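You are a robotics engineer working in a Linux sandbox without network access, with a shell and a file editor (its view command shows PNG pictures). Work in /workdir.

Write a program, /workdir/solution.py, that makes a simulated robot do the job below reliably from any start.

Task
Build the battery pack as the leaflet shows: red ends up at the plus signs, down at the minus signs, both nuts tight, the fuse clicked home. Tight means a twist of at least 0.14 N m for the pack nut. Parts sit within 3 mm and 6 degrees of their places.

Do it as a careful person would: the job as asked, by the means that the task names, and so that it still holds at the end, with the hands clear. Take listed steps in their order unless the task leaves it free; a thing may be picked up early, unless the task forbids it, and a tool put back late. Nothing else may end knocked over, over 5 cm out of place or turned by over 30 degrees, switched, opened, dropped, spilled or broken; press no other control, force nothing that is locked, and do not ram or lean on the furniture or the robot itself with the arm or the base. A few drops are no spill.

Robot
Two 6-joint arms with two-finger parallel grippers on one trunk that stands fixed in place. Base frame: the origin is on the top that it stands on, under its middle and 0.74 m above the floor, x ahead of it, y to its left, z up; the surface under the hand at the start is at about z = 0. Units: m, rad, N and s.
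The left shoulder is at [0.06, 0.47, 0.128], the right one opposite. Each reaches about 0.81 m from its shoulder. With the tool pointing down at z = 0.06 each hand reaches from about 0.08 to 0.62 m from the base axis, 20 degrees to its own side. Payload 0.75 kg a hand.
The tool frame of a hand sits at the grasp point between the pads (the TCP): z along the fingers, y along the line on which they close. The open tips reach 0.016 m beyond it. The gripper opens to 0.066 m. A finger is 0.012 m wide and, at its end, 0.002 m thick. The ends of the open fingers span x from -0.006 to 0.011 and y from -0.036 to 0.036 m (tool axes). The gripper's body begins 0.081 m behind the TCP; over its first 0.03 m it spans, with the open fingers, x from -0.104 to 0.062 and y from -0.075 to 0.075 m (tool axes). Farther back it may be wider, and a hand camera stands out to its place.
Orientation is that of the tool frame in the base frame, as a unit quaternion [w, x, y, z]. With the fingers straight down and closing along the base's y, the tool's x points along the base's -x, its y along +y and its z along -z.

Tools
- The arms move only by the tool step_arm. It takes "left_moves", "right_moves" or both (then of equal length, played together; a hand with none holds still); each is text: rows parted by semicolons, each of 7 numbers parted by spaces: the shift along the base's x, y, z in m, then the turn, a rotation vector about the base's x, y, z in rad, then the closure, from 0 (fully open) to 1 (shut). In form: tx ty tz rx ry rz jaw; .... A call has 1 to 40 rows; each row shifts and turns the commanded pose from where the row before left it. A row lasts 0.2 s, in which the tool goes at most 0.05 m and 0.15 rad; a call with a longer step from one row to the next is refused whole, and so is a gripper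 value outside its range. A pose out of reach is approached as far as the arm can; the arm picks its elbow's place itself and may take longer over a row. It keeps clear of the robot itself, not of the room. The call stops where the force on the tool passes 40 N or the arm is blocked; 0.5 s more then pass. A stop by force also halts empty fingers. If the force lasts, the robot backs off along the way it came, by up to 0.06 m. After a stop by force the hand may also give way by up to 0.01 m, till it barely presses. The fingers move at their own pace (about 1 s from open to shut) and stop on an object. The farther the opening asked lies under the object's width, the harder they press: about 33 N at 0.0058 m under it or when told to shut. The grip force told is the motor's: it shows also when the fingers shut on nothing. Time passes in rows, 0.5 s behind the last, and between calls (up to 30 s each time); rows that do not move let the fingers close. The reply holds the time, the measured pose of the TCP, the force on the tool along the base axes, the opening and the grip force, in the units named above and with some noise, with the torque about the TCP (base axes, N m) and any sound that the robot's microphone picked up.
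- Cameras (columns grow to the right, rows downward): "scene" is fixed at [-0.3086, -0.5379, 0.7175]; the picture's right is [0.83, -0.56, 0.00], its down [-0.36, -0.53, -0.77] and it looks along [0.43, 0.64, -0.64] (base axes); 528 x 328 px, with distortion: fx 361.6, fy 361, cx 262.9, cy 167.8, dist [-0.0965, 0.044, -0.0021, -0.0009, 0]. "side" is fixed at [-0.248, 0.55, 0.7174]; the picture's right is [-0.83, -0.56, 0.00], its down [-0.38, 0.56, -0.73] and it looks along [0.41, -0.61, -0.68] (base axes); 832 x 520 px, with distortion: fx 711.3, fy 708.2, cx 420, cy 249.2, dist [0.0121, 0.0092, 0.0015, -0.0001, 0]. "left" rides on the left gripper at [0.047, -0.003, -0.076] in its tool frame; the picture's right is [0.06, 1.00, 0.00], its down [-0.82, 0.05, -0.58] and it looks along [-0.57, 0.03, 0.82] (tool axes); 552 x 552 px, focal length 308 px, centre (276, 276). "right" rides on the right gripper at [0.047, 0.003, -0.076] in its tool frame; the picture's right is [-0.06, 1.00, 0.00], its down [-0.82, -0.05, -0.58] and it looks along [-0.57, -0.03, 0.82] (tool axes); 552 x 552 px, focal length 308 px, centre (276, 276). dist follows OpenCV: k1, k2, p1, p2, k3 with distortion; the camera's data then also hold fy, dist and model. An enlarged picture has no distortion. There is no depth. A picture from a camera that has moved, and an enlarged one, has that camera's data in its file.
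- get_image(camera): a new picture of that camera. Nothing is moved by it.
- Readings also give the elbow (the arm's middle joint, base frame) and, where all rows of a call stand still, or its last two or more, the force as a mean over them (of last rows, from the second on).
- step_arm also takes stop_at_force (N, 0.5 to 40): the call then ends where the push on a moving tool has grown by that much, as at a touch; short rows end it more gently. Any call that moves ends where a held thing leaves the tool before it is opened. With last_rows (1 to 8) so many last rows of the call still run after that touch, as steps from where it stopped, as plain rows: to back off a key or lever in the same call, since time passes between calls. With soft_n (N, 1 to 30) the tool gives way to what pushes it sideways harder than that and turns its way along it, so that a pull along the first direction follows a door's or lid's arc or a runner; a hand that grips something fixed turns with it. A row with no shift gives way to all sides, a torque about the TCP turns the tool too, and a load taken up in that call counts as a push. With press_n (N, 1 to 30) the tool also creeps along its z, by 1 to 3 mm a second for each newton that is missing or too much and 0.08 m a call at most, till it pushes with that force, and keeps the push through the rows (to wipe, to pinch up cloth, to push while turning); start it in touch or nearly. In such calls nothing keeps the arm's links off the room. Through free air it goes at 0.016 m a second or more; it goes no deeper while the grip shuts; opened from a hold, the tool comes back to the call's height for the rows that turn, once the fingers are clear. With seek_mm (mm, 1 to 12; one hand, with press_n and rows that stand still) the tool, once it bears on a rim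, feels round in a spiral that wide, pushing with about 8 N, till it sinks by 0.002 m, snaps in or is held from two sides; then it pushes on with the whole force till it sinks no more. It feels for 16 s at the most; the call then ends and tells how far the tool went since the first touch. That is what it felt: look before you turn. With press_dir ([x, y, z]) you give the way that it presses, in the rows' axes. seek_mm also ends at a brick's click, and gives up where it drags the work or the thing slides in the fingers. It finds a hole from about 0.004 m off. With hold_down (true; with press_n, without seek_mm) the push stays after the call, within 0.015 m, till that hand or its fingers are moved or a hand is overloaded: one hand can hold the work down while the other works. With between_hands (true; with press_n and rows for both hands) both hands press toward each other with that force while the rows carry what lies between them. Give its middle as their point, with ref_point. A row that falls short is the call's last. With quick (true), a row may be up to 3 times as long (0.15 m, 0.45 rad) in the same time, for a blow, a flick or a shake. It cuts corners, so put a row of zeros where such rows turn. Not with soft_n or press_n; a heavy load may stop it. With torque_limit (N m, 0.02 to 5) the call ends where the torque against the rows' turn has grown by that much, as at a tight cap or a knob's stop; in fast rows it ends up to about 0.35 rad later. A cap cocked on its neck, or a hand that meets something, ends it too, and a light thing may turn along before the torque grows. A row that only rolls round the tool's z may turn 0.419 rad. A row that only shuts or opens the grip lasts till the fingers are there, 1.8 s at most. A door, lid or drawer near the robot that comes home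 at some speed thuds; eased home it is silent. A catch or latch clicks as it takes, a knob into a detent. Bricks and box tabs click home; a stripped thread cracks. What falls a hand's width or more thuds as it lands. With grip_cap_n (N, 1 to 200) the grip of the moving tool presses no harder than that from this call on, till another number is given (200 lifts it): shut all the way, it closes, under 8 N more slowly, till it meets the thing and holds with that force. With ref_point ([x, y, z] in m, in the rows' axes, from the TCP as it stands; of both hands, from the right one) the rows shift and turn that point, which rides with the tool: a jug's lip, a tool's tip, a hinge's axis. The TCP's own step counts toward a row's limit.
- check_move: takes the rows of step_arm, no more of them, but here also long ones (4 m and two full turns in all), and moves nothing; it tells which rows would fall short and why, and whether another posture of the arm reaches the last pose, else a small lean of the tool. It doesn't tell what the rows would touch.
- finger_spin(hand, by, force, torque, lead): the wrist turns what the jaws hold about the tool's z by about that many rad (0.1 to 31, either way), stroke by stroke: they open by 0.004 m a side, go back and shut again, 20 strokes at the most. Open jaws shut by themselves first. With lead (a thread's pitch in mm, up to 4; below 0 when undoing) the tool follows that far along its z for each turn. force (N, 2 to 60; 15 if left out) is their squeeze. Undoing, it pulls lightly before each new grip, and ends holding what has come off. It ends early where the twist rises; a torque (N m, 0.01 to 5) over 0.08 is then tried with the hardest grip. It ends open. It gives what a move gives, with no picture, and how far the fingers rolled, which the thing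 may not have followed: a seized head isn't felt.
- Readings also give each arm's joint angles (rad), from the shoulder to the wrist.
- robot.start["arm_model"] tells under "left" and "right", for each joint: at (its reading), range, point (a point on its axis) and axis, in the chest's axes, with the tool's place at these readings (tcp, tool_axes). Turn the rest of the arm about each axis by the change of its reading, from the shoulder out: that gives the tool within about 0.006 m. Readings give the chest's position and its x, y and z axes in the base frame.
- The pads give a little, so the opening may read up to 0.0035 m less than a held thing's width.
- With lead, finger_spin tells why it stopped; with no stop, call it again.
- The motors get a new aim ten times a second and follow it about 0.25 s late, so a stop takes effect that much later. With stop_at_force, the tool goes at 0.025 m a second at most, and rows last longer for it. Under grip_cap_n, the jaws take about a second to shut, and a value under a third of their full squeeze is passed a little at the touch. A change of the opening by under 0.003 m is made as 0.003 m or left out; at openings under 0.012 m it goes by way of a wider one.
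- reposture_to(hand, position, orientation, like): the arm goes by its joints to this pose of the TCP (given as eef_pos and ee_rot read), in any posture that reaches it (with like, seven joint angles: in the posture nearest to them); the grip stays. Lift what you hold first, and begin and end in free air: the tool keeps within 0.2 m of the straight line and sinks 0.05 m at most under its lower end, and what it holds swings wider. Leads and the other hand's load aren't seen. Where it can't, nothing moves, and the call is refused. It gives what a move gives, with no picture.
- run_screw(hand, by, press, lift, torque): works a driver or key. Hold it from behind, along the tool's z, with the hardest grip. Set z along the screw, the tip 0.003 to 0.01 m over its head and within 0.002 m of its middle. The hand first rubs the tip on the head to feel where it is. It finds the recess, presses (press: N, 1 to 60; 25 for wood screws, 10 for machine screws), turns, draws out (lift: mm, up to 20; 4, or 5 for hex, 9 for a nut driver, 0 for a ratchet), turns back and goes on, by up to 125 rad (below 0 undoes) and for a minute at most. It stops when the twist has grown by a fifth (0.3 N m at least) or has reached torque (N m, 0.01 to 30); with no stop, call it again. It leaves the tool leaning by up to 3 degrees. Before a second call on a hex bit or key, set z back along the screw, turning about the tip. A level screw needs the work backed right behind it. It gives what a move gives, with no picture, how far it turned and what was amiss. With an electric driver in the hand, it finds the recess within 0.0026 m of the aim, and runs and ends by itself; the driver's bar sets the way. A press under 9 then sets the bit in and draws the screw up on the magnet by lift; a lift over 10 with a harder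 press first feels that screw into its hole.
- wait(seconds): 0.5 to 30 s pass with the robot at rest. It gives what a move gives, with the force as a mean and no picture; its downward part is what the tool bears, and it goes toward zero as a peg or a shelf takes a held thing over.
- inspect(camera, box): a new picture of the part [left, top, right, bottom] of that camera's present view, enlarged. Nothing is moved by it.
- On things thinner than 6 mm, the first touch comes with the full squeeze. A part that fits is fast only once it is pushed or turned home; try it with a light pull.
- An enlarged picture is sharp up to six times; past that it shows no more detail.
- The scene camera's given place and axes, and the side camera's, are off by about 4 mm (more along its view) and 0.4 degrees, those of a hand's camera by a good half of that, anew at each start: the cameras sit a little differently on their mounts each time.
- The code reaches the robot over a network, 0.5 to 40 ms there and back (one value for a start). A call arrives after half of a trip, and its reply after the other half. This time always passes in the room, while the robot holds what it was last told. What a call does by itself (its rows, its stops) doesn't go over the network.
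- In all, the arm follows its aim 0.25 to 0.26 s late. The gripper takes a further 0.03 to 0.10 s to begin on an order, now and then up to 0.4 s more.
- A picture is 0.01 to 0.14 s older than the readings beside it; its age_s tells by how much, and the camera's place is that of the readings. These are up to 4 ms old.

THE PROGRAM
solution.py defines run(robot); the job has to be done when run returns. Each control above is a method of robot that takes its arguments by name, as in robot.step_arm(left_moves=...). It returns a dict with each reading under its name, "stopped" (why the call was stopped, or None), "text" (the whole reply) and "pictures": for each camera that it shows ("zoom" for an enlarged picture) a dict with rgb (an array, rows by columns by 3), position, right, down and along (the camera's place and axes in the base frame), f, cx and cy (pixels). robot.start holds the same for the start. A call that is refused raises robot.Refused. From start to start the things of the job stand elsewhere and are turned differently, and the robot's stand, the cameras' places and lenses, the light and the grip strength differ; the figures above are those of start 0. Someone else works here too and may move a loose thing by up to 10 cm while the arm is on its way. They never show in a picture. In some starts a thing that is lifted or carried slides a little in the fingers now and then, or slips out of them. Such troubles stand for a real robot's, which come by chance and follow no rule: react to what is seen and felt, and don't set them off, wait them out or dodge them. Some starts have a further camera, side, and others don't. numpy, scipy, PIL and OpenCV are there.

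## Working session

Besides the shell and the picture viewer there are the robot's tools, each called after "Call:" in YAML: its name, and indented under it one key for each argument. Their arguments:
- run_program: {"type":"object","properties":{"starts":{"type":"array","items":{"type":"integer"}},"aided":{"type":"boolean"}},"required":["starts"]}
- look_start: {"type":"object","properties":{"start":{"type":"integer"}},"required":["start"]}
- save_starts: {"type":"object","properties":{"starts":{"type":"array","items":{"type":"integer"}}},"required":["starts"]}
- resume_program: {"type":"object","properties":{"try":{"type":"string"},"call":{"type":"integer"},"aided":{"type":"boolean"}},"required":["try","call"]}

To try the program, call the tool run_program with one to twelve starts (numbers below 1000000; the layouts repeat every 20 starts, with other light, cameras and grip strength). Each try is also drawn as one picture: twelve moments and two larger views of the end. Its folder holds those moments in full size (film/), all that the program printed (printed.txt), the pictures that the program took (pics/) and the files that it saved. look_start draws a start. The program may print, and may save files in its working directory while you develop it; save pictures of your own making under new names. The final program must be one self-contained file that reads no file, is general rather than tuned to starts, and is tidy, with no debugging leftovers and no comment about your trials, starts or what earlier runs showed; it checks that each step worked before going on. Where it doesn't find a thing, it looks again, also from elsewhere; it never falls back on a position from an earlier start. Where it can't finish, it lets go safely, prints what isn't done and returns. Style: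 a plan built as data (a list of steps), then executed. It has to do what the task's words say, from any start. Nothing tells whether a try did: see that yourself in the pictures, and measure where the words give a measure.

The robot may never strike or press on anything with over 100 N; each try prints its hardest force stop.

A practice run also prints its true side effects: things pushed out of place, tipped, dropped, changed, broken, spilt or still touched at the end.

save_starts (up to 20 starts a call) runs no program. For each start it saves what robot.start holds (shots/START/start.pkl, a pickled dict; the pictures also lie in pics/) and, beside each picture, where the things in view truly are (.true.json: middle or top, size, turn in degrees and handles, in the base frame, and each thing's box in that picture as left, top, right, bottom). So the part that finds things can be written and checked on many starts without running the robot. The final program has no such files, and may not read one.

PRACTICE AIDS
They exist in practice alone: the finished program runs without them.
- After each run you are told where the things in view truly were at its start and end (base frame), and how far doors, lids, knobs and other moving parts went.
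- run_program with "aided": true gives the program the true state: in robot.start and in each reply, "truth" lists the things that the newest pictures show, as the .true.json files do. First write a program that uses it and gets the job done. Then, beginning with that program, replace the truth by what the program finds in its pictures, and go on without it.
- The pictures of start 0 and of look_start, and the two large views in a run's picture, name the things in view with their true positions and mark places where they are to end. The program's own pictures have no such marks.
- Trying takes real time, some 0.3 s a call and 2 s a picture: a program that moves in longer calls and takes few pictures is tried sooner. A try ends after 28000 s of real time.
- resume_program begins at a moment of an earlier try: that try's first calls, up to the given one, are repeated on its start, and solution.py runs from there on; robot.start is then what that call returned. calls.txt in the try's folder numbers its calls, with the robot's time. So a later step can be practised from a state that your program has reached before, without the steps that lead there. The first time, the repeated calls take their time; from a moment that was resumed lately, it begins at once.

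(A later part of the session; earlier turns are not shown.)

```bash
cd /workdir/dev; cat src/i_hands.py
```

```text
# ---------------------------------------------------------------- picking up, handing over and setting down

OVER_POSTS = 0.108
# Where a part is tried, from the place that is seen, while it does not go in: away from the arm's shoulder and across.
# A soft arm slides outward as it is pressed, so the aim is short.
PROBES = np.array([(-0.7, 0), (-1.7, 0), (-1.2, 0.8), (-1.2, -0.8), (0, 0), (-2.8, 0)]) * MM


class Seat:
    """Where a part goes in the holder's frame (mm).

    It slides in by depth and may be let go by one of drops above its place; it is aimed to within aim, at the
    posts where it has any to go over. Seen within leeway of its height, it sits.
    """

    def __init__(self, kind, position, matrix=np.eye(3), depth=0.0, drops=(0,), aim=0.4, posts=(), leeway=3.0):
        self.kind, self.pose, self.aim, self.leeway = kind, pose(np.array(position) * MM, matrix), aim, leeway * MM
        self.depth, self.drops = depth * MM, [drop * MM for drop in drops]
        self.guide = Shape(*(piece for x, y in posts for piece in post_end(x, y, 82))) if posts else None


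class Handler(Traveller):
    """The robot as it takes hold of things and brings them to their seats."""

    def released(self, grasp):
        return float(np.clip(grasp.width + 0.005, 0.02, OPENING))

    def placements(self, arm, thing, grasp, grip, seat):
        """The ways to seat a thing that is held like this: (cost, turn about the seat's axis, drop), the best first."""
        ways = []
        for turn in thing.kind.turns:
            tool = level(self.holder.pose) @ seat.pose @ turn @ inv(grip)
            qs = [arm.chain.solve(raised(tool, rise)) for rise in (0, seat.depth + 0.03)] if tool[2, 2] < -0.85 else [None]
            if any(q is None for q in qs):
                continue
            for drop in seat.drops:
                room = self.room(arm, raised(tool, drop), self.released(grasp), [thing])
                if room > -0.001:
                    cost = arm.chain.strain(qs[1]) + 0.5 * abs(np.cos(qs[1][5])) + drop / 0.004 + max(0.0, 1 - room / 0.002)
                    ways.append((cost + self.whim(), turn, drop))
                    break
        return sorted(ways, key=lambda way: way[0])

    def picks(self, things):
        """The ways to pick up one of these things: (cost, thing, arm, grasp), the best first."""
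        ways = []
        for thing, arm in itertools.product(things, self.arms):
            for grasp in thing.kind.grasps:
                tool = thing.pose @ grasp.pose
                qs = [arm.chain.solve(backed(tool, back)) for back in (0, grasp.stand_off)] if tool[2, 2] < -0.7 else [None]
                if any(q is None for q in qs):
                    continue
                room = min(self.room(arm, backed(tool, back), grasp.opening, [thing]) for back in (0, 0.02))
                if room > -0.002 - 0.0006 * self.mishaps:
                    cost = grasp.cost + arm.chain.strain(qs[1]) + 0.2 * abs(qs[1][5]) + 2 * max(0.0, 1 - room / 0.003)
                    ways.append((cost + 2 * (1 + tool[2, 2]) + self.whim(), thing, arm, grasp))
        return sorted(ways, key=lambda way: way[0])

    def meetings(self, giver, thing, held, grip, seat):
        """The ways to pass a thing to the other hand for seating: (cost, giver's tool, taker's grasp), the best first."""
        taker, ways = self.other(giver), []
        at_seat = self.holder.pose @ seat.pose
        rooms = {grasp: Hand.at(held.width).shape.distance(apply(grip @ grasp.pose, Hand.at(grasp.opening).skin)).min()
                 for grasp in thing.kind.grasps if (at_seat @ grasp.pose)[2, 2] < -0.97}
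        grasps = [grasp for grasp, room in rooms.items() if room > np.clip(max(rooms.values()) - 0.0007, 0.0005, 0.003)]
        for grasp in grasps[::max(1, len(grasps) // 8)]:
            for x, z, heading, pitch, roll in itertools.product((0.13, 0.19, 0.25), (0.17, 0.21), (-90, -65, -115),
                                                                (90, 60, 45), range(0, 360, 45)):
                tool = looking(taker, (x, 0.02, z), heading, pitch) @ flat(0, 0, 0, roll * DEG)
                offered = tool @ inv(grasp.pose) @ inv(grip)
                mine = giver.chain.solve(offered)
                theirs = None if mine is None else taker.chain.solve(backed(tool, STAND_OFF / 2))
                if theirs is not None:
                    cost = giver.chain.strain(mine) + taker.chain.strain(theirs) + 5 * z + grasp.cost \
                        + 0.12 * np.sum(np.abs(np.r_[mine[[3, 5]], theirs[[3, 5]]]))
                    ways.append((cost + self.whim(), offered, grasp, tool))
        for cost, offered, grasp, tool in sorted(ways, key=lambda way: way[0])[:200]:
            if all(arm.chain.solve(backed(T, back)) is not None
                   and self.room(arm, backed(T, back), grasp.opening, [thing]) > TRAVEL_ROOM
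                   for arm, T in ((giver, offered), (taker, tool)) for back in (0, STAND_OFF)) \
                    and self.placements(taker, thing, grasp, inv(grasp.pose), seat):
                yield cost, offered, grasp

    def move_in(self, arm, thing, grasp):
        """From its stand-off, look at a thing and bring the open fingers round it."""
        for _ in range(3):
            before = thing.pose
            self.sight(arm, thing, spread=(5, 5, 5, 3, 3, 3) if self.other(arm).load is thing else None)
            if norm(gap_between(before @ grasp.pose, thing.pose @ grasp.pose)[:3]) < 0.006:
                break
            self.straight(arm, backed(thing.pose @ grasp.pose, grasp.stand_off))
        goal = thing.pose @ grasp.pose
        tips, slack = (0, 0, TIP), within((1, 1, 1.2), (1, 1, 1.5))
        self.straight(arm, backed(goal, grasp.depth + 0.006))
        self.settle(arm, backed(goal, grasp.depth + 0.005), tips, 1.3 * slack, 3)
        self.straight(arm, backed(goal, 0.002), SLOW, free=False)
        for _ in range(3):
            if norm(self.steer(arm, goal, tips, slack, free=False) / slack) < 1.6:
                break

    def close_on(self, arm, thing, grasp):
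        self.move_in(arm, thing, grasp)
        self.set_jaw(arm, 0)
        trace("  closed on", str(thing), arm.side, arm.width, gap_between(arm.tool, thing.pose @ grasp.pose) * np.repeat([1e3, 57.3], 3))  #dev
        if not self.holds(arm, grasp):
            self.set_jaw(arm, grasp.opening)
            self.straight(arm, backed(arm.tool, grasp.stand_off))
            thing.sure = self.other(arm).load is thing
            raise Trouble(f"the fingers missed the {thing}")
        arm.load, arm.grasp, arm.grip = thing, grasp, inv(arm.tool) @ thing.pose
        arm.grip[1, 3] = inv(grasp.pose)[1, 3]

    def holds(self, arm, grasp):
        return -0.004 < arm.width - grasp.width < 0.002

    def let_go(self, arm, opening):
        arm.load = None
        self.set_jaw(arm, opening)

    def pick(self, thing, arm, grasp):
        trace("pick", str(thing), arm.side, thing.pose[:3, 3] / MM, "yaw", yaw_of(thing.pose @ grasp.pose) / DEG)  #dev
        self.travel(arm, backed(thing.pose @ grasp.pose, grasp.stand_off), grasp.opening)
        self.close_on(arm, thing, grasp)
        self.straight(arm, raised(arm.tool, 0.03))

    def hand_over(self, giver, seat):
        taker, thing = self.other(giver), giver.load
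        _, offered, grasp = next(self.meetings(giver, thing, giver.grasp, giver.grip, seat), (None, None, None))
        if grasp is None:
            raise Trouble(f"the {thing} cannot be handed over")
        trace("hand over", offered[:3, 3] / MM, offered[:3, 2], giver.chain.solve(offered) / DEG, taker.chain.solve(offered @ giver.grip @ grasp.pose) / DEG)  #dev
        self.travel(giver, offered)
        self.travel(taker, backed(thing.pose @ grasp.pose, STAND_OFF), grasp.opening, make_way=False)
        self.close_on(taker, thing, grasp)
        self.let_go(giver, giver.grasp.opening)
        self.straight(giver, backed(giver.tool, STAND_OFF))
        return taker

    def best_pick(self, seat):
        """The best way to pick up a part for a seat, and whether it can then be seated without being put down."""
        picks, tried = self.picks(self.scene.found(seat.kind)), {}
        picks.sort(key=lambda way: way[0] + 10 * norm((way[1].pose - self.holder.pose)[:2, 3]))
        if not picks:
            raise Trouble(f"no {seat.kind.name} can be picked up")
        for _, thing, arm, grasp in picks:
            key = (arm, round((seat.pose @ grasp.pose)[2, 2], 1), None if thing.kind.round else grasp)
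            if key not in tried:
                tried[key] = self.placements(arm, thing, grasp, inv(grasp.pose), seat)
            if tried[key]:
                return (thing, arm, grasp), True
        for _, thing, arm, grasp in picks[:6]:
            if any(self.meetings(arm, thing, grasp, inv(grasp.pose), seat)):
                return (thing, arm, grasp), True
        return picks[0][1:], False

    def fetch(self, seat):
        """Get a part for a seat into a hand that can put it there."""
        if not any(arm.load for arm in self.arms):
            if not self.scene.found(seat.kind):
                self.survey(seat.kind)
            for thing in self.scene.found(seat.kind):
                if thing.fallen:
                    self.examine(thing)
            if not seat.kind.round and self.scene.found(seat.kind):
                self.uncover(self.scene.found(seat.kind)[0])
            way, fit_to_seat = self.best_pick(seat)
            if not fit_to_seat:
                self.move_aside(*way)
                way, _ = self.best_pick(seat)
            self.pick(*way)
        arm = next(arm for arm in self.arms if arm.load)
        return arm if self.placements(arm, arm.load, arm.grasp, arm.grip, seat) else self.hand_over(arm, seat)

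    def set_down(self, arm, T):
        """Put the load down at a pose on the table."""
        thing, tool = arm.load, T @ inv(arm.grip)
        self.travel(arm, raised(tool, 0.02))
        lowest = apply(tool, Hand.at(arm.grasp.opening).skin)[:, 2].min()
        self.straight(arm, raised(tool, max(-0.001, 0.004 - lowest)), SLOW, free=False)
        self.let_go(arm, arm.grasp.opening)
        thing.pose = T
        self.straight(arm, backed(arm.tool, arm.grasp.stand_off + 0.01))
        self.sight(arm, thing)

    def put_aside(self, arm):
        """Put the load down on the bare table, at the nearest place with room all round."""
        thing, ways = arm.load, []
        upright = thing.kind.at_rest(thing.pose)[:3, :3]
        height = -(thing.shape.corners @ upright[2]).min()
        for x, y, turn in itertools.product(np.arange(0, 0.45, 0.02), np.arange(-0.38, 0.39, 0.02), range(-90, 91, 30)):
            T = pose((x, y, height), about_z(turn * DEG) @ upright)
            ways.append((norm(T[:2, 3] - thing.pose[:2, 3]) + abs(turn) / 3000 + self.whim() / 20, T))
        ground = thing.kind.skin[::5]
        for _, T in sorted(ways, key=lambda way: way[0]):
            points, tool = apply(T, ground) * (1, 1, 0) + (0, 0, 0.008), T @ inv(arm.grip)
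            crowding = thing is not self.holder and norm(T[:2, 3] - self.holder.pose[:2, 3]) < 0.15
            if crowding or self.scene.distance(points, [thing], floor=False).min() < 0.015:
                continue
            qs = [arm.chain.solve(raised(tool, rise)) for rise in (0, 0.06)]
            if all(q is not None and arm.chain.strain(q) < 0.3 for q in qs) \
                    and self.room(arm, raised(tool, 0.004), arm.grasp.opening, [thing]) > 0:
                trace("aside", str(thing), T[:3, 3] / MM)  #dev
                return self.set_down(arm, T)
        raise Trouble(f"there is no room to put down the {thing}")

    def move_aside(self, thing, arm, grasp):
        self.pick(thing, arm, grasp)
        self.sight_load(arm)
        self.put_aside(arm)

    def uncover(self, thing):
        """Put aside whatever lies on a thing."""
        lifted = np.vstack([apply(raised(thing.pose, rise), thing.kind.skin) for rise in (0.006, 0.012, 0.02)])
        for other in [other for kind in LOOSE for other in self.scene.found(kind) if other is not thing]:
            if other.shape.distance(apply(inv(other.pose), lifted)).min() < -0.0005 and other.corners[:, 2].max() > thing.corners[:, 2].max():
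                for _, *way in self.picks([other])[:1]:
                    self.move_aside(*way)

    def clear_over(self, arm, tool):
        """A tool pose raised so far that the load passes over the holder's posts."""
        return raised(tool, OVER_POSTS - apply(tool @ arm.grip, arm.load.shape.corners)[:, 2].min())

    def lookouts(self, arm, seat, over):
        """Tool poses on either side of a place over a seat, from which the holder shows past the load."""
        thing, holder = arm.load, self.holder
        for side in sorted((1, -1), key=lambda side: -side * over[:2, 1] @ (arm.tool - over)[:2, 3]):
            ways = []
            for x, y in itertools.product((0, 0.025, -0.025, 0.05, -0.05), (0.015, 0.03, 0.045, 0.07, 0.1, 0.13)):
                tool = shifted(over, unit(over[:3, 0] * (1, 1, 0)) * x + unit(over[:3, 1] * (1, 1, 0)) * side * y)
                if arm.chain.solve(tool) is not None and self.room(arm, tool, arm.width, load=(thing, arm.grip)) > TRAVEL_ROOM:
                    view = arm.outlook(tool, [(thing.shape, tool @ arm.grip), (holder.shape, holder.pose)])
                    edges = [len(view.outline(shape, holder.pose)[0]) for shape in (holder.shape, seat.guide) if shape]
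                    slant = norm((view.camera - holder.pose @ seat.pose)[:2, 3])
                    if edges[0] > 60:
                        ways.append((np.sum(np.log1p(edges)) - 6 * (norm((x, y)) + slant) + 0.3 * self.dice.random(), tool))
            if ways:
                yield max(ways, key=lambda way: way[0])[1]

    def sight_seat(self, arm, seat):
        """Measure the holder, and then the posts that a part has to go over; tells the holder's pose to aim by."""
        holder = self.holder
        self.sight(arm, holder)
        if not seat.guide:
            return holder.pose
        view = self.view(arm, apply(holder.pose, seat.guide.corners)).behind(self.scene.cover(holder))
        found = refine(view, seat.guide, [holder.pose], 0.002, (1, 1, 0.1, 0.05, 0.05, 0.3 if seat.kind.wide else 0.05))
        trace("  guide", found.share, found.count, six_of(inv(holder.pose) @ found.pose) * np.repeat([1e3, 57.3], 3))  #dev
        keep("guide", view, [(seat.guide, found.pose)])  #dev
        return found.pose if found.merit > SEEN else holder.pose

    def line_up(self, arm, seat):
        """From either side of its seat, measure the holder and the grip; tells the seated tool pose and the drop."""
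        _, turn, _ = self.seatings(arm, seat)[0]
        over, base = self.clear_over(arm, self.holder.pose @ seat.pose @ turn @ inv(arm.grip)), None
        for tool in list(self.lookouts(arm, seat, over)) or [over]:
            self.travel(arm, tool)
            self.sight_load(arm)
            seen = self.sight_seat(arm, seat)
            if base is not None: trace("  views differ", (gap_between(base @ seat.pose, seen @ seat.pose)) * np.repeat([1e3, 57.3], 3))  #dev
            base = seen if base is None or norm(gap_between(base, seen)[:3]) > 0.005 else between(base, seen, 0.5)
        _, turn, drop = min(self.seatings(arm, seat), key=lambda way: way[0] + 5 * norm(rotvec((way[1] @ inv(turn))[:3, :3])))
        return base @ seat.pose @ turn @ inv(arm.grip), drop

    def seatings(self, arm, seat):
        ways = self.placements(arm, arm.load, arm.grasp, arm.grip, seat)
        if not ways:
            raise Trouble(f"the {arm.load} sits badly in the fingers")
        return ways

    def enter(self, arm, goal, seat, probe):
        """Come down to where the load begins to slide in, and a little into its seat; tells if it went in."""
        outward = unit((goal[:3, 3] - arm.chain.shoulder) * (1, 1, 0))
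        goal = shifted(goal, probe @ (outward, np.cross(EZ, outward)))
        seated, rim = goal @ arm.grip, raised(goal, seat.depth)
        lead = apply(inv(goal), np.r_[seated[:2, 3], apply(seated, arm.load.shape.corners)[:, 2].min()])
        slack = within((seat.aim, seat.aim, 1.5), (0.6, 0.6, 0.4 if arm.load.kind.wide else 1.5))
        self.straight(arm, self.clear_over(arm, goal))
        self.straight(arm, raised(rim, 0.012))
        for height in (0.008, 0.005):
            self.steer(arm, raised(rim, height), lead, slack)
        self.settle(arm, raised(rim, 0.0035), lead, slack, 8)
        trace("  over", gap_between(arm.tool @ pose(lead), raised(rim, 0.0035) @ pose(lead)) * np.repeat([1e3, 57.3], 3))  #dev
        self.steer(arm, raised(rim, -0.002), lead, slack, free=False)
        way = min(0.008, seat.depth - seat.drops[0] + 0.001)
        if way > 0.003:
            self.straight(arm, raised(pose(np.r_[arm.tool[:2, 3], rim[2, 3]], arm.tool[:3, :3]), -way), SLOW, free=False)
        trace("  entered", gap_between(arm.tool @ pose(lead), raised(rim, -way) @ pose(lead)) * np.repeat([1e3, 57.3], 3))  #dev
        return arm.tool[2, 3] < rim[2, 3] - way / 2

    def slide_in(self, seat):
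        """Bring a part, slide it into its seat, let go and see that it sits."""
        if self.mishaps and self.is_in(seat):
            return
        arm = self.fetch(seat)
        thing = arm.load
        for probe in PROBES:
            goal, drop = self.line_up(arm, seat)
            was = arm.grip
            if self.enter(arm, goal, seat, probe):
                self.straight(arm, raised(goal, drop), SLOW, free=False)
                trace("  down", drop, gap_between(arm.tool, raised(goal, drop)) * np.repeat([1e3, 57.3], 3))  #dev
                self.sight_load(arm)
                trace("  held at", six_of(inv(goal @ was) @ thing.pose) * np.repeat([1e3, 57.3], 3))  #dev
                if thing.pose[2, 3] < (goal @ was)[2, 3] + (seat.depth + 2 * drop) / 3 and angle_between(thing.pose[:3, 2], (goal @ was)[:3, 2]) < 5 * DEG:
                    break
            keep("stuck", self.view(arm), [])  #dev
            self.straight(arm, self.clear_over(arm, arm.tool))
        else:
            raise Trouble(f"the {thing} does not go in")
        self.leave(arm, seat)

    def leave(self, arm, seat):
        """Let go of a part in its seat and see that it sits."""
        thing = arm.load
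        self.let_go(arm, self.released(arm.grasp))
        self.straight(arm, raised(arm.tool, seat.depth + 0.025))
        self.set_jaw(arm, OPENING)
        thing.pose = self.holder.pose @ seat.pose
        view = self.view(arm, np.vstack([self.holder.corners, thing.corners]))
        self.sight(arm, self.holder, view)
        if not self.sits(arm, thing, seat, view):
            raise Trouble(f"the {thing} does not sit")

    def sits(self, arm, thing, seat, view):
        """Tells if a picture shows a part in its seat; from then on it counts as a piece of the holder."""
        target = self.holder.pose @ seat.pose
        thing.pose = target
        self.sight(arm, thing, view, spread=(2, 2, 8, 2, 2, 2))
        off = gap_between(target, thing.pose)
        trace("  seated", off * np.repeat([1e3, 57.3], 3))  #dev
        if norm(off[:2]) > 0.003 + 0.6 * abs(off[2]) or not -seat.leeway < off[2] < seat.drops[0] + seat.leeway \
                or norm(off[3:5]) > 6 * DEG:
            return False
        self.holder.kind = self.holder.kind.joined(thing.kind, seat.pose)
        self.scene.things.remove(thing)
        return True

    def look_at_pack(self, arm):
        self.hover(arm, self.holder.pose[:3, 3] + 0.17 * EZ)
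        self.sight(arm, self.holder, reach=0.015)

    def is_in(self, seat):
        """After a mishap, see whether a part has got into its seat all the same."""
        if any(arm.load for arm in self.arms):
            return False
        place, things = (self.holder.pose @ seat.pose)[:3, 3], self.scene.all(seat.kind)
        arm = self.left if place[1] > 0 else self.right
        thing = min(things, key=lambda one: one.sure and norm(one.pose[:3, 3] - place))
        self.look_at_pack(arm)
        last, doubtful = (thing.pose, thing.sure), thing.sure and norm(thing.pose[:3, 3] - place) > 0.02
        with contextlib.suppress(Trouble):
            if self.sits(arm, thing, seat, self.view(arm, self.holder.corners)):
                for other in things if doubtful else ():
                    other.sure = False
                return True
        thing.pose, thing.sure = last
        return False
```

```bash
cd /workdir/dev; cat src/f_parts.py src/g_scene.py
```

```text
# ---------------------------------------------------------------- the parts (mm, each in its own frame)

SOCKETS = [(x, y) for y in (12, -12) for x in (0, -24, 24)]
POSTS = [(-52, 0), (52, 0)]
ON_SIDE, ON_FACE, OVER = rot(90 * DEG * EY), rot(90 * DEG * EX), rot(180 * DEG * EX)

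# Colours as ranges of hue (degrees) with the least saturation.
HUES = {"red": (-22, 14, 0.3), "orange": (14, 38, 0.3), "yellow": (36, 64, 0.3), "green": (105, 165, 0.42),
        "blue": (203, 250, 0.38)}


def is_plus(x, y):
    return (x == 0) == (y > 0)


def post_end(x, y, start):
    return Rod(x, y, (start, 92.2), 2.47, ANY, (), 1), disc(x, y, 93.6, 1.56, ANY, 1)


def holder_shape():
    pieces = [bevelled((-62, 62), (-30, 30), (0, 8), 1.6, DARK, foot=False)]
    for x, y in SOCKETS:
        rim, paint, side = *((RED_RIM, RED) if is_plus(x, y) else (BLUE_RIM, BLUE)), np.sign(y)
        label = [(x + dx, 26.33 * side, z) for dx, z in ((-9.25, 9.85), (9.25, 9.85), (9.25, 25.9), (-9.25, 25.9))]
        pieces += [Rod(x, y, (6, 26.7), 12.1), disc(x, y, 28, 12.18, rim, 3), disc(x, y, 26.8, 9.2, minus(rim), 3),
                   polygon(label, paint, 4, side * EY)]
    for x, y in POSTS:
        pieces += [Rod(x, y, (20, 74), 3.4, ANY, (), 3), *post_end(x, y, 76)]
    return Shape(*pieces, box((-36, 36), (-26, -24.5), (6, 27.9)), box((-36, 36), (24.5, 26), (6, 27.9)))


def cell_shape():
    return Shape(Rod(0, 0, (-31.35, 9.3), 9.1, GREEN, (0,)), Rod(0, 0, (9.3, 31.15), 9.1, RED, (1,)), band(9.3, 9.1, RED),
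                 disc(0, 0, 31.85, 6.98, minus(RED)), disc(0, 0, -32.5, 6.83, minus(GREEN)))


def plate_shape():
    strips = [patch((x - 5.2, x + 5.2), (-18.2, 18.2), 0.2, NOT_BLUE) for x in (-24, 0, 24)]
    dots = [disc(x, y, 0.4, 2.84, YELLOW) for x, y in SOCKETS]
    holes = [disc(x, y, 0, 2.8, NOT_BLUE, 1) for x, y in POSTS]
    return Shape(box((-62, 62), (-27, 27), (-3.2, 0), BLUE), box((-36, 36), (-24, 24), (-9.5, -3.2)), *strips, *dots, *holes)


def board_shape():
    chips = [box((x - 5, x + 5), (y - 4, y + 4), (0, 2), NOT_GREEN, 2) for x in (-29, 29) for y in (-11, 11)]
    holes = [disc(x, y, 0, 2.97, ANY, 1) for x, y in POSTS]
    return Shape(box((-62, 62), (-21, 21), (-3.2, 0), GREEN), box((-11.55, 11.55), (-13.65, -4.35), (0, 9), NOT_GREEN, 2),
                 box((-7.5, 7.5), (9, 17), (0, 9), YELLOW, 2), *chips, *holes)


def nut_shape():
    bores = [disc(0, 0, z, radius, (-1, 0.3, 0.3), 0.8) for z, radius in ((0, 2.76), (-12.9, 3.4))]
    return Shape(Rod(0, 0, (-10.1, 0), 9.62, RED, gap=1.5), Rod(0, 0, (-12.9, -10.1), 6, ANY, (0,), 1.5), *bores)


def fuse_shape():
    blades = [polygon([(x + dx, y, z) for dx, z in ((-2.66, -12), (2.66, -12), (2.66, -19.8), (-2.66, -19.8))], ANY, 0.8,
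                      np.sign(y) * EY, 0.65) for x in (-4.7, 4.7) for y in (-0.4, 0.4)]
    return Shape(bevelled((-9.45, 9.45), (-2.5, 2.5), (-12, 0), 0.75, ORANGE, 1), box((-7.3, 7.3), (-0.4, 0.4), (-19.8, -12)), *blades)


def tray_shape(x, y, *fittings):
    rims = [box(xs, ys, (0, 9)) for side in (-1, 1)
            for xs, ys in (((side * x, side * (x - 3)), (-y, y)), ((-x, x), (side * y, side * (y - 3))))]
    return Shape(box((-x, x), (-y, y), (0, 4)), *rims, *fittings, patch((-x, x), (-y, y), 9.2, WHITE, 6))


def leaflet_shape():
    face = [(0, -210, 0), (178, -210, 256), (178, 210, 256), (0, 210, 0)]
    return Shape(Solid(face + [(193, -210, 0), (193, 210, 0)]), polygon(np.array(face) - (0.5, 0, 0), WHITE, 10))


def lying(z, matrix=np.eye(3), turns=1, arc=360, middle=0):
    """The poses in which a thing rests at a height (mm), at so many turns about the vertical."""
    yaws = middle + arc * ((np.arange(turns) + 0.5) / turns - 0.5)
    return [pose((0, 0, z * MM), rot(yaw * DEG * EZ) @ matrix) for yaw in yaws]


class Grasp:
    """A way to hold a thing: from so far off, the fingers pass point along approach, by depth, and close on width (mm)."""

    def __init__(self, point, approach, closing, depth, width, gap, middle=PAD_MIDDLE / MM, cost=0.0, off=STAND_OFF / MM):
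        across = np.cross(closing, approach)
        self.pose = pose((np.array(point) + approach * (depth - TIP / MM) - across * middle) * MM,
                         np.c_[across, closing, approach])
        self.depth, self.width, self.cost = depth * MM, width * MM, cost
        self.opening, self.stand_off = min(OPENING, (width + 2 * gap) * MM), off * MM


def around(count):
    return [rot(2 * np.pi * k / count * EZ) for k in range(count)]


def grasps_over_end(z, way, *how):
    return [Grasp((0, 0, z), way * EZ, spin @ EY, *how) for spin in around(24)]


def grasps_from_side(places, *how):
    """Round a rod from its side, at places given as (z, lean)."""
    return [Grasp((0, 0, z), spin @ about_y(lean * DEG) @ EX, way * spin @ EY, *how, cost=2 + abs(lean) / 30)
            for z, lean in places for spin in around(12) for way in (1, -1)]


def grasps_across(places, depth, gap):
    """From above or leaning, either way round, at places given as (point, closing axis, width); the first is the best."""
    return [Grasp(point, rot(lean * DEG * closing) @ -EZ, way * closing, depth, width, gap, cost=0.3 * rank + abs(lean) / 8)
            for rank, (point, closing, width) in enumerate(places) for way in (1, -1) for lean in (0, 20, -20, 35, -35)]


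class Kind:
    """What a kind of thing looks like, how it lies and how it is held.

    It is sought where its colours show at mark, within reach of that, in each of its rests; it may be rise higher or
    lower than such a rest and lean by so many degrees. Once it has fallen, it may also lie in one of its falls.
    Turned about its z by a turn over folds it is the same.
    """

    def __init__(self, name, shape, rests, count=1, colours="", mark=(0, 0, 0), reach=0, rise=1.0, lean=0.2, folds=1,
                 grasps=(), falls=()):
        self.name, self.shape, self.rests, self.count, self.colours = name, shape, rests, count, colours.split()
        self.mark, self.reach, self.spread = np.array(mark) * MM, reach * MM, (30, 30, rise, lean, lean, 20)
        self.turns, self.grasps, self.falls = [pose(matrix=spin) for spin in around(folds)], grasps, list(falls)
        self.skin, self.round, self.wide = shape.skin(4 * MM) if grasps else None, folds > 2, shape.radius > 0.05

    def at_rest(self, T):
        """A pose turned about the thing's middle, so that it stands or lies level on the nearest of its sides."""
        up = max(np.vstack([np.eye(3), -np.eye(3)]) if not self.round else (EZ, -EZ, unit(T[2, :3] * (1, 1, 0))),
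                 key=lambda side: side @ T[2, :3])
        middle = pose(apply(T, self.shape.middle))
        return middle @ pose(matrix=swing(T[:3, :3] @ up, EZ)) @ inv(middle) @ T

    def joined(self, part, T):
        """This kind with a part fixed to it; a wide part, which covers it, is from then on what it is found by."""
        whole = copy.copy(self)
        whole.shape = Shape(*self.shape.pieces, Placed(part.shape, T, part.wide))
        if part.wide:
            whole.colours, whole.mark, whole.reach = part.colours, apply(T, part.mark), part.reach
        return whole


LEAFLET = Kind("leaflet", leaflet_shape(), [lying(0, turns=9, arc=36)])
CELL_TRAY = Kind("cell tray", tray_shape(80, 85, *(Rod(x, y, (4, 18), 12.5) for x in (-35, 35) for y in (-50, 0, 50))),
                 [lying(0, turns=15, arc=75)])
LID_TRAY = Kind("lid tray", tray_shape(105, 90, box((-79, -69), (-62, -38), (4, 12)),
                                       *(box((-28, 3), (y - 2.5, y + 2.5), (4, 16)) for y in (-35, 35))),
                [lying(0, turns=15, arc=75)])
HOLDER = Kind("holder", holder_shape(), [lying(0, turns=36)], 1, "red blue", (0, 0, 25), 30, 0.7,
              grasps=[Grasp((way * x, 0, 26), -EZ, way * EY, 12, 52, 7, cost=cost, off=75)
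                      for way in (1, -1) for x, cost in ((18, 0), (-24, 0.5))])
CELL = Kind("cell", cell_shape(), [lying(35), lying(11, ON_SIDE, 24), lying(33, OVER)], 6, "red", (0, 0, 20), 12, 2.5, 3, 24,
            [*grasps_over_end(32.5, -1, 13, 18, 5, 2), *grasps_over_end(-32.5, 1, 13, 18, 5, 2),
             *grasps_from_side(((-12, 0), (12, 0), (-24, 0), (24, 0), (-16, -30), (16, 30)), 5, 18, 5)])
PLATE = Kind("plate", plate_shape(), [lying(14, turns=24, arc=180)], 1, "blue", (0, 0, 0), 40, 2.5, 3, 2,
             grasps_across([((x, 0, 0), EY, 54) for x in (0, -20, 20)], 6.5, 6))
BOARD = Kind("board", board_shape(), [lying(14, turns=36)], 1, "yellow", (0, 13, 7), 8, 5, 8,
             grasps=grasps_across([((0, 1.7, 9), EY, 30.7), ((0, -9, 9), EX, 23.1), ((0, 13, 9), EX, 15)], 7, 5))
NUT = Kind("nut", nut_shape(), [lying(16)], 2, "red", (0, 0, -5), 8, 2.5, 12, 24,
           [*grasps_over_end(0, -1, 8, 20, 4, 0), *grasps_over_end(-10.1, 1, 6, 20, 4, 0),
            *grasps_from_side(((-6, -25), (-5.5, -38)), 4, 20, 4)],
           [lying(11.5, ON_SIDE, 18), lying(2, OVER), lying(15, rot(38 * DEG * EY), 8)])
FUSE = Kind("fuse", fuse_shape(), [lying(24, turns=18, arc=180)], 1, "orange", (0, 0, -6), 6, 1.5, 1.5, 2,
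            grasps_across([((0, 0, 0), EY, 5)], 8, 5)
            + [Grasp((0, 2.5 * side, -8), unit(slope * EZ - side * EY), way * EX, 4, 18.9, 4, cost=cost)
               for side in (1, -1) for way in (1, -1) for slope, cost in ((0.3, 2), (0, 2.5))],
            [lying(4.5, ON_FACE, 24)])
WHITE_THINGS, LOOSE = (LEAFLET, LID_TRAY, CELL_TRAY), (CELL, BOARD, PLATE, NUT, FUSE)
FIXTURES = Shape(Rod(0, 0, (0, 45), 58), Rod(0, 0, (45, 115), 42),
                 Solid([(x + dx, dy, z) for x, z in ((0, 110), (-300, 500)) for dx in (-30, 30) for dy in (-25, 25)]),
                 *(Rod(60, y, zs, radius) for y in (-470, 470) for zs, radius in (((0, 15), 108), ((15, 190), 70))))
# ---------------------------------------------------------------- finding the things

SEEN, PLAINLY_SEEN = 0.5, 0.8
ROUGH, FALLEN = (30, 30, 20, 4, 4, 20), (30, 30, 3, 14, 14, 20)
# The heights of the table, of the holder's sockets and of the pack's top.
DECKS = (0.0, 0.026, 0.076)


class Thing:
    """A thing, where it was last seen (pose), whether it is still taken to be there (sure), and if it may have fallen."""

    def __init__(self, kind):
        self.kind, self.pose, self.sure, self.fallen = kind, None, False, False

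    def __str__(self):
        return self.kind.name

    @property
    def shape(self):
        return self.kind.shape

    @property
    def corners(self):
        return apply(self.pose, self.shape.corners)

    def hides(self, points, view):
        return self.sure and self.shape.hides(*(apply(inv(self.pose), some) for some in (points, view.camera[:3, 3]))).all()

    def way_to(self, T):
        return 0.1 if self.pose is None else norm((self.pose - T)[:3, 3])


def on_table(points):
    return (np.abs(points[..., 1]) < 0.55) & (points[..., 0] > -0.25) & (points[..., 0] < 0.62)


def spots(view, kind, deck=0.0):
    """Where on a deck the kind's colours show together, the largest patches first (pixels)."""
    hue, saturation, value = cv2.split(cv2.cvtColor(view.blurred(0.6) / 255, cv2.COLOR_RGB2HSV))
    size = kind.reach * view.scale(view.on_level(view.centre * (1, 0.5), 0))
    masks = [((hue - first) % 360 < last - first) & (saturation > least) & (value > 0.12)
             for first, last, least in map(HUES.get, kind.colours)]
    mass = np.min([cv2.GaussianBlur(mask.astype(np.float32), (0, 0), max(0.4 * size, 1.0)) for mask in masks], axis=0)
    peaks = np.argwhere((mass >= cv2.dilate(mass, np.ones((5, 5)))) & (mass > 0.2 / len(masks) ** 2))
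    peaks = peaks[np.argsort(-mass[tuple(peaks.T)])][:, ::-1].astype(float)
    places = view.on_level(peaks, deck + (apply(kind.rests[0][0], kind.mark)[2] if kind.reach > 0.02 else 0.01))
    margin = 0.005 * np.array([EX, -EX, EY, -EY, 0 * EX]) * (kind.reach < 0.02)
    chosen = []
    for pixel in peaks[np.all([view.shows(places + step) for step in margin], axis=0) & on_table(places)]:
        if all(norm(pixel - other) > size for other in chosen):
            chosen.append(pixel)
    return chosen


def refine(view, shape, guesses, reach, spread, axes=np.eye(3)):
    """The best fit of a shape that lies within reach of one of the guessed poses, square to the axes' z."""
    fits = []
    for T in snap(view, shape, guesses, reach, axes[:, 2])[:2]:
        wide = np.clip(0.003 * view.scale(T[:3, 3]), 4, 14)
        fits.append((fit(view, shape, T, spread, reaches=(*np.geomspace(wide, 2, 5), 2), axes=axes), T))
    found, T = max(fits, key=lambda pair: pair[0].merit, default=(Fit(guesses[0]), None))
    if min(spread[3:5]) >= 4 and found.share > 0.2:
        found = polish(view, shape, found, spread, T, [spread[3] * share for share in (1.0, 0.45, 0.2)])
    return found


def identify(view, kind, pixel, spread, deck=0.0):
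    """The best fit of a kind of thing whose colours show at this pixel.

    A fallen one is also tried end for end, and is taken to lie level where its lean is too slight to be seen.
    """
    fits = []
    for rest in kind.rests + kind.falls * (spread is FALLEN):
        marks = [apply(T, kind.mark) for T in rest]
        guesses = [shifted(T, view.on_level(pixel, deck + mark[2]) - mark) for T, mark in zip(rest, marks)]
        fits.append(refine(view, kind.shape, guesses, kind.reach, spread))
    found = best_of(fits)
    if 0.3 < found.merit < PLAINLY_SEEN:
        found = best_of([found, refine(view, kind.shape, [found.pose], kind.reach, spread)])
    if spread is FALLEN and found.merit > 0.3:
        flipped = found.pose @ pose(kind.mark, about_y(np.pi)) @ pose(-kind.mark)
        found = max(found, *fits, refine(view, kind.shape, [flipped], 0.003, spread), key=lambda one: one.evidence)
        even = kind.at_rest(found.pose)
        if kind.shape.radius * norm(gap_between(even, found.pose)[3:]) < 0.0035:
            found.pose = refine(view, kind.shape, [even], 0.003, (*spread[:3], 0.5, 0.5, 20)).pose
    return found if found.count > 25 else Fit(found.pose)


def spot_holder(view):
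    """The best fit of the holder anywhere in a picture whose camera's pose is only roughly known."""
    return best_of(identify(view, HOLDER, pixel, ROUGH) for pixel in spots(view, HOLDER)[:4])


def centre_leaflet(views, T):
    """Slide the leaflet to where all pictures show its foot against the table, since its ruled lines pass for its sides."""
    ys, profile = np.arange(-0.45, 0.451, 0.005), 0
    for view in views:
        points = apply(T, [[(x, y, z) for y in ys] for x, z in ((-0.012, 0), (0.004, 0.006), (0.008, 0.012))])
        table, *face = view.sample(view.project(points), 1.5) @ WHITE
        profile += view.shows(points[0]) * np.clip(np.max(face, axis=0) / (table + 1) - 1.2, -0.2, 0.2)
    return T @ pose((0, max(ys[42:-42], key=lambda y: np.sum(profile[np.abs(ys - y) < 0.21]) - 5 * abs(y)), 0))


def find_white(views, kind):
    """The best fit of a large white thing, tried where the table looks whitest."""
    fits = []
    grid = np.array([(x, y, 0) for x in np.arange(0.05, 0.6, 0.03) for y in np.arange(-0.36, 0.37, 0.03)])
    for view in views:
        if kind is LEAFLET:
            places = [(x, y, 0) for x in np.arange(0.25, 0.56, 0.075) for y in np.arange(-0.2, 0.21, 0.1)]
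        else:
            whiteness = view.sample(view.project(grid)[None], 18.0)[0] @ WHITE
            places = [grid[np.argmax(whiteness * view.shows(grid))]]
        guesses = [shifted(T, place) for place in places for T in kind.rests[0][1::3]]
        guesses = [T for T in guesses if view.exposure(kind.shape, T) > 0.3]
        for T in snap(view, kind.shape, guesses, 0.07)[:2] if guesses else ():
            turned = [T @ flat(0, 0, 0, turn * DEG) for turn in range(-8, 9, 2)]
            fits.append(refine(view, kind.shape, turned, 0.015, kind.spread))
    found = max(fits, key=lambda found: found.share * np.sqrt(found.count), default=Fit(np.eye(4)))
    if kind is LEAFLET:
        found.pose = centre_leaflet(views, found.pose)
    return found


class Scene:
    """What is known of the things on the table.

    Anything unknown lies below floor; misses lists (kind, place) wherever a near look did not find a thing.
    """

    def __init__(self):
        self.things = [Thing(kind) for kind in (*WHITE_THINGS, HOLDER, *LOOSE) for _ in range(kind.count)]
        self.holder, self.floor, self.misses = self.all(HOLDER)[0], 0.1, []

    def all(self, kind):
        return [thing for thing in self.things if thing.kind is kind]

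    def found(self, kind):
        return [thing for thing in self.all(kind) if thing.sure]

    def cover(self, *without):
        return [(FIXTURES, np.eye(4))] + [(thing.shape, thing.pose) for thing in self.things if thing.sure
                                          and thing not in without and thing.kind not in (CELL_TRAY, LID_TRAY)]

    def distance(self, points, without=(), floor=True):
        """How far each point is from the table and the things on it."""
        distance = np.minimum(points[:, 2] - self.floor if floor else np.inf, FIXTURES.distance(points))
        for thing in self.things:
            if thing not in without and thing.pose is not None:
                distance = np.minimum(distance, thing.shape.distance(apply(inv(thing.pose), points)))
        return distance

    def find_white_things(self, views):
        for kind in WHITE_THINGS:
            cover = [(thing.shape, thing.pose) for thing in self.things if thing.sure and thing.kind is not kind]
            found, (thing,) = find_white([view.behind(cover) for view in views], kind), self.all(kind)
            trace("  white", kind.name, found.share, found.count, found.pose[:3, 3] / MM, yaw_of(found.pose) / DEG)  #dev
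            if found.merit > SEEN:
                thing.pose, thing.sure = found.pose, True

    def likeliest(self, views, kind, spread, tried):
        """The best fit of a kind wherever its colours show and no known thing accounts for that: (merit, pose)."""
        fits = [(0, np.eye(4))]
        taken = [apply(thing.pose, kind.mark) for thing in self.found(kind)]
        for deck, view in itertools.product(DECKS if spread is FALLEN else DECKS[:1], views):
            free = view.behind(self.cover())
            pixels = [pixel for pixel in spots(free, kind, deck)
                      if not deck or self.holder.hides(view.on_level([pixel], deck - 0.004), view)]
            for pixel in pixels[:kind.count + 3]:
                key = (view, spread, deck, *pixel)
                if key not in tried:
                    tried[key] = identify(free, kind, pixel, spread, deck)
                    trace("  try", kind.name, spread is FALLEN, deck, pixel, tried[key].merit, tried[key].count, tried[key].pose[:3, 3] / MM, tried[key].pose[2, 2])  #dev
                T = tried[key].pose
                if any(norm((apply(T, kind.mark) - mark)[:2]) < 0.012 for mark in taken):
                    continue
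                doubts = sum(of is kind and norm(T[:2, 3] - place) < 0.012 for of, place in self.misses)
                fits.append((tried[key].merit - min(0.15 * doubts, 0.22), T))
                if fits[-1][0] > PLAINLY_SEEN:
                    return fits[-1]
        return max(fits, key=lambda pair: pair[0])

    def search(self, views, kind, wanted=False):
        """Look for the missing things of a kind; a wanted one that is not where it was last seen may have fallen."""
        tried = {}
        while missing := [thing for thing in self.all(kind) if not thing.sure]:
            merit, T = self.likeliest(views, kind, kind.spread, tried)
            thing = min(missing, key=lambda one: one.way_to(T))
            if thing.fallen or wanted and (merit < SEEN or thing.way_to(T) > 0.008):
                merit, T = max((merit + 0.03, T), self.likeliest(views, kind, FALLEN, tried), key=lambda pair: pair[0])
                merit, thing = merit - 0.03, min(missing, key=lambda one: one.way_to(T))
                thing.fallen = thing.fallen or merit >= SEEN
            if merit < SEEN:
                return
            thing.pose, thing.sure = T, True
            thing.merit = merit  #dev

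    def look_again(self, view, thing):
        """The fit of a fallen thing in a picture from near by, at the nearest spot where it shows."""
        kind, view = thing.kind, view.behind([(other.shape, other.pose) for other in self.found(thing.kind) if other is not thing])
        deck = max(deck for deck in DECKS if deck <= max(0.0, thing.corners[:, 2].min() + 0.018))
        expected = view.project(apply(thing.pose, kind.mark))
        pixels = sorted(spots(view, kind, deck), key=lambda pixel: norm(pixel - expected))[:3]
        fits = (identify(view, kind, pixel, FALLEN, deck) for pixel in pixels)
        return next((found for found in fits if found.merit > 0.45), None)
```

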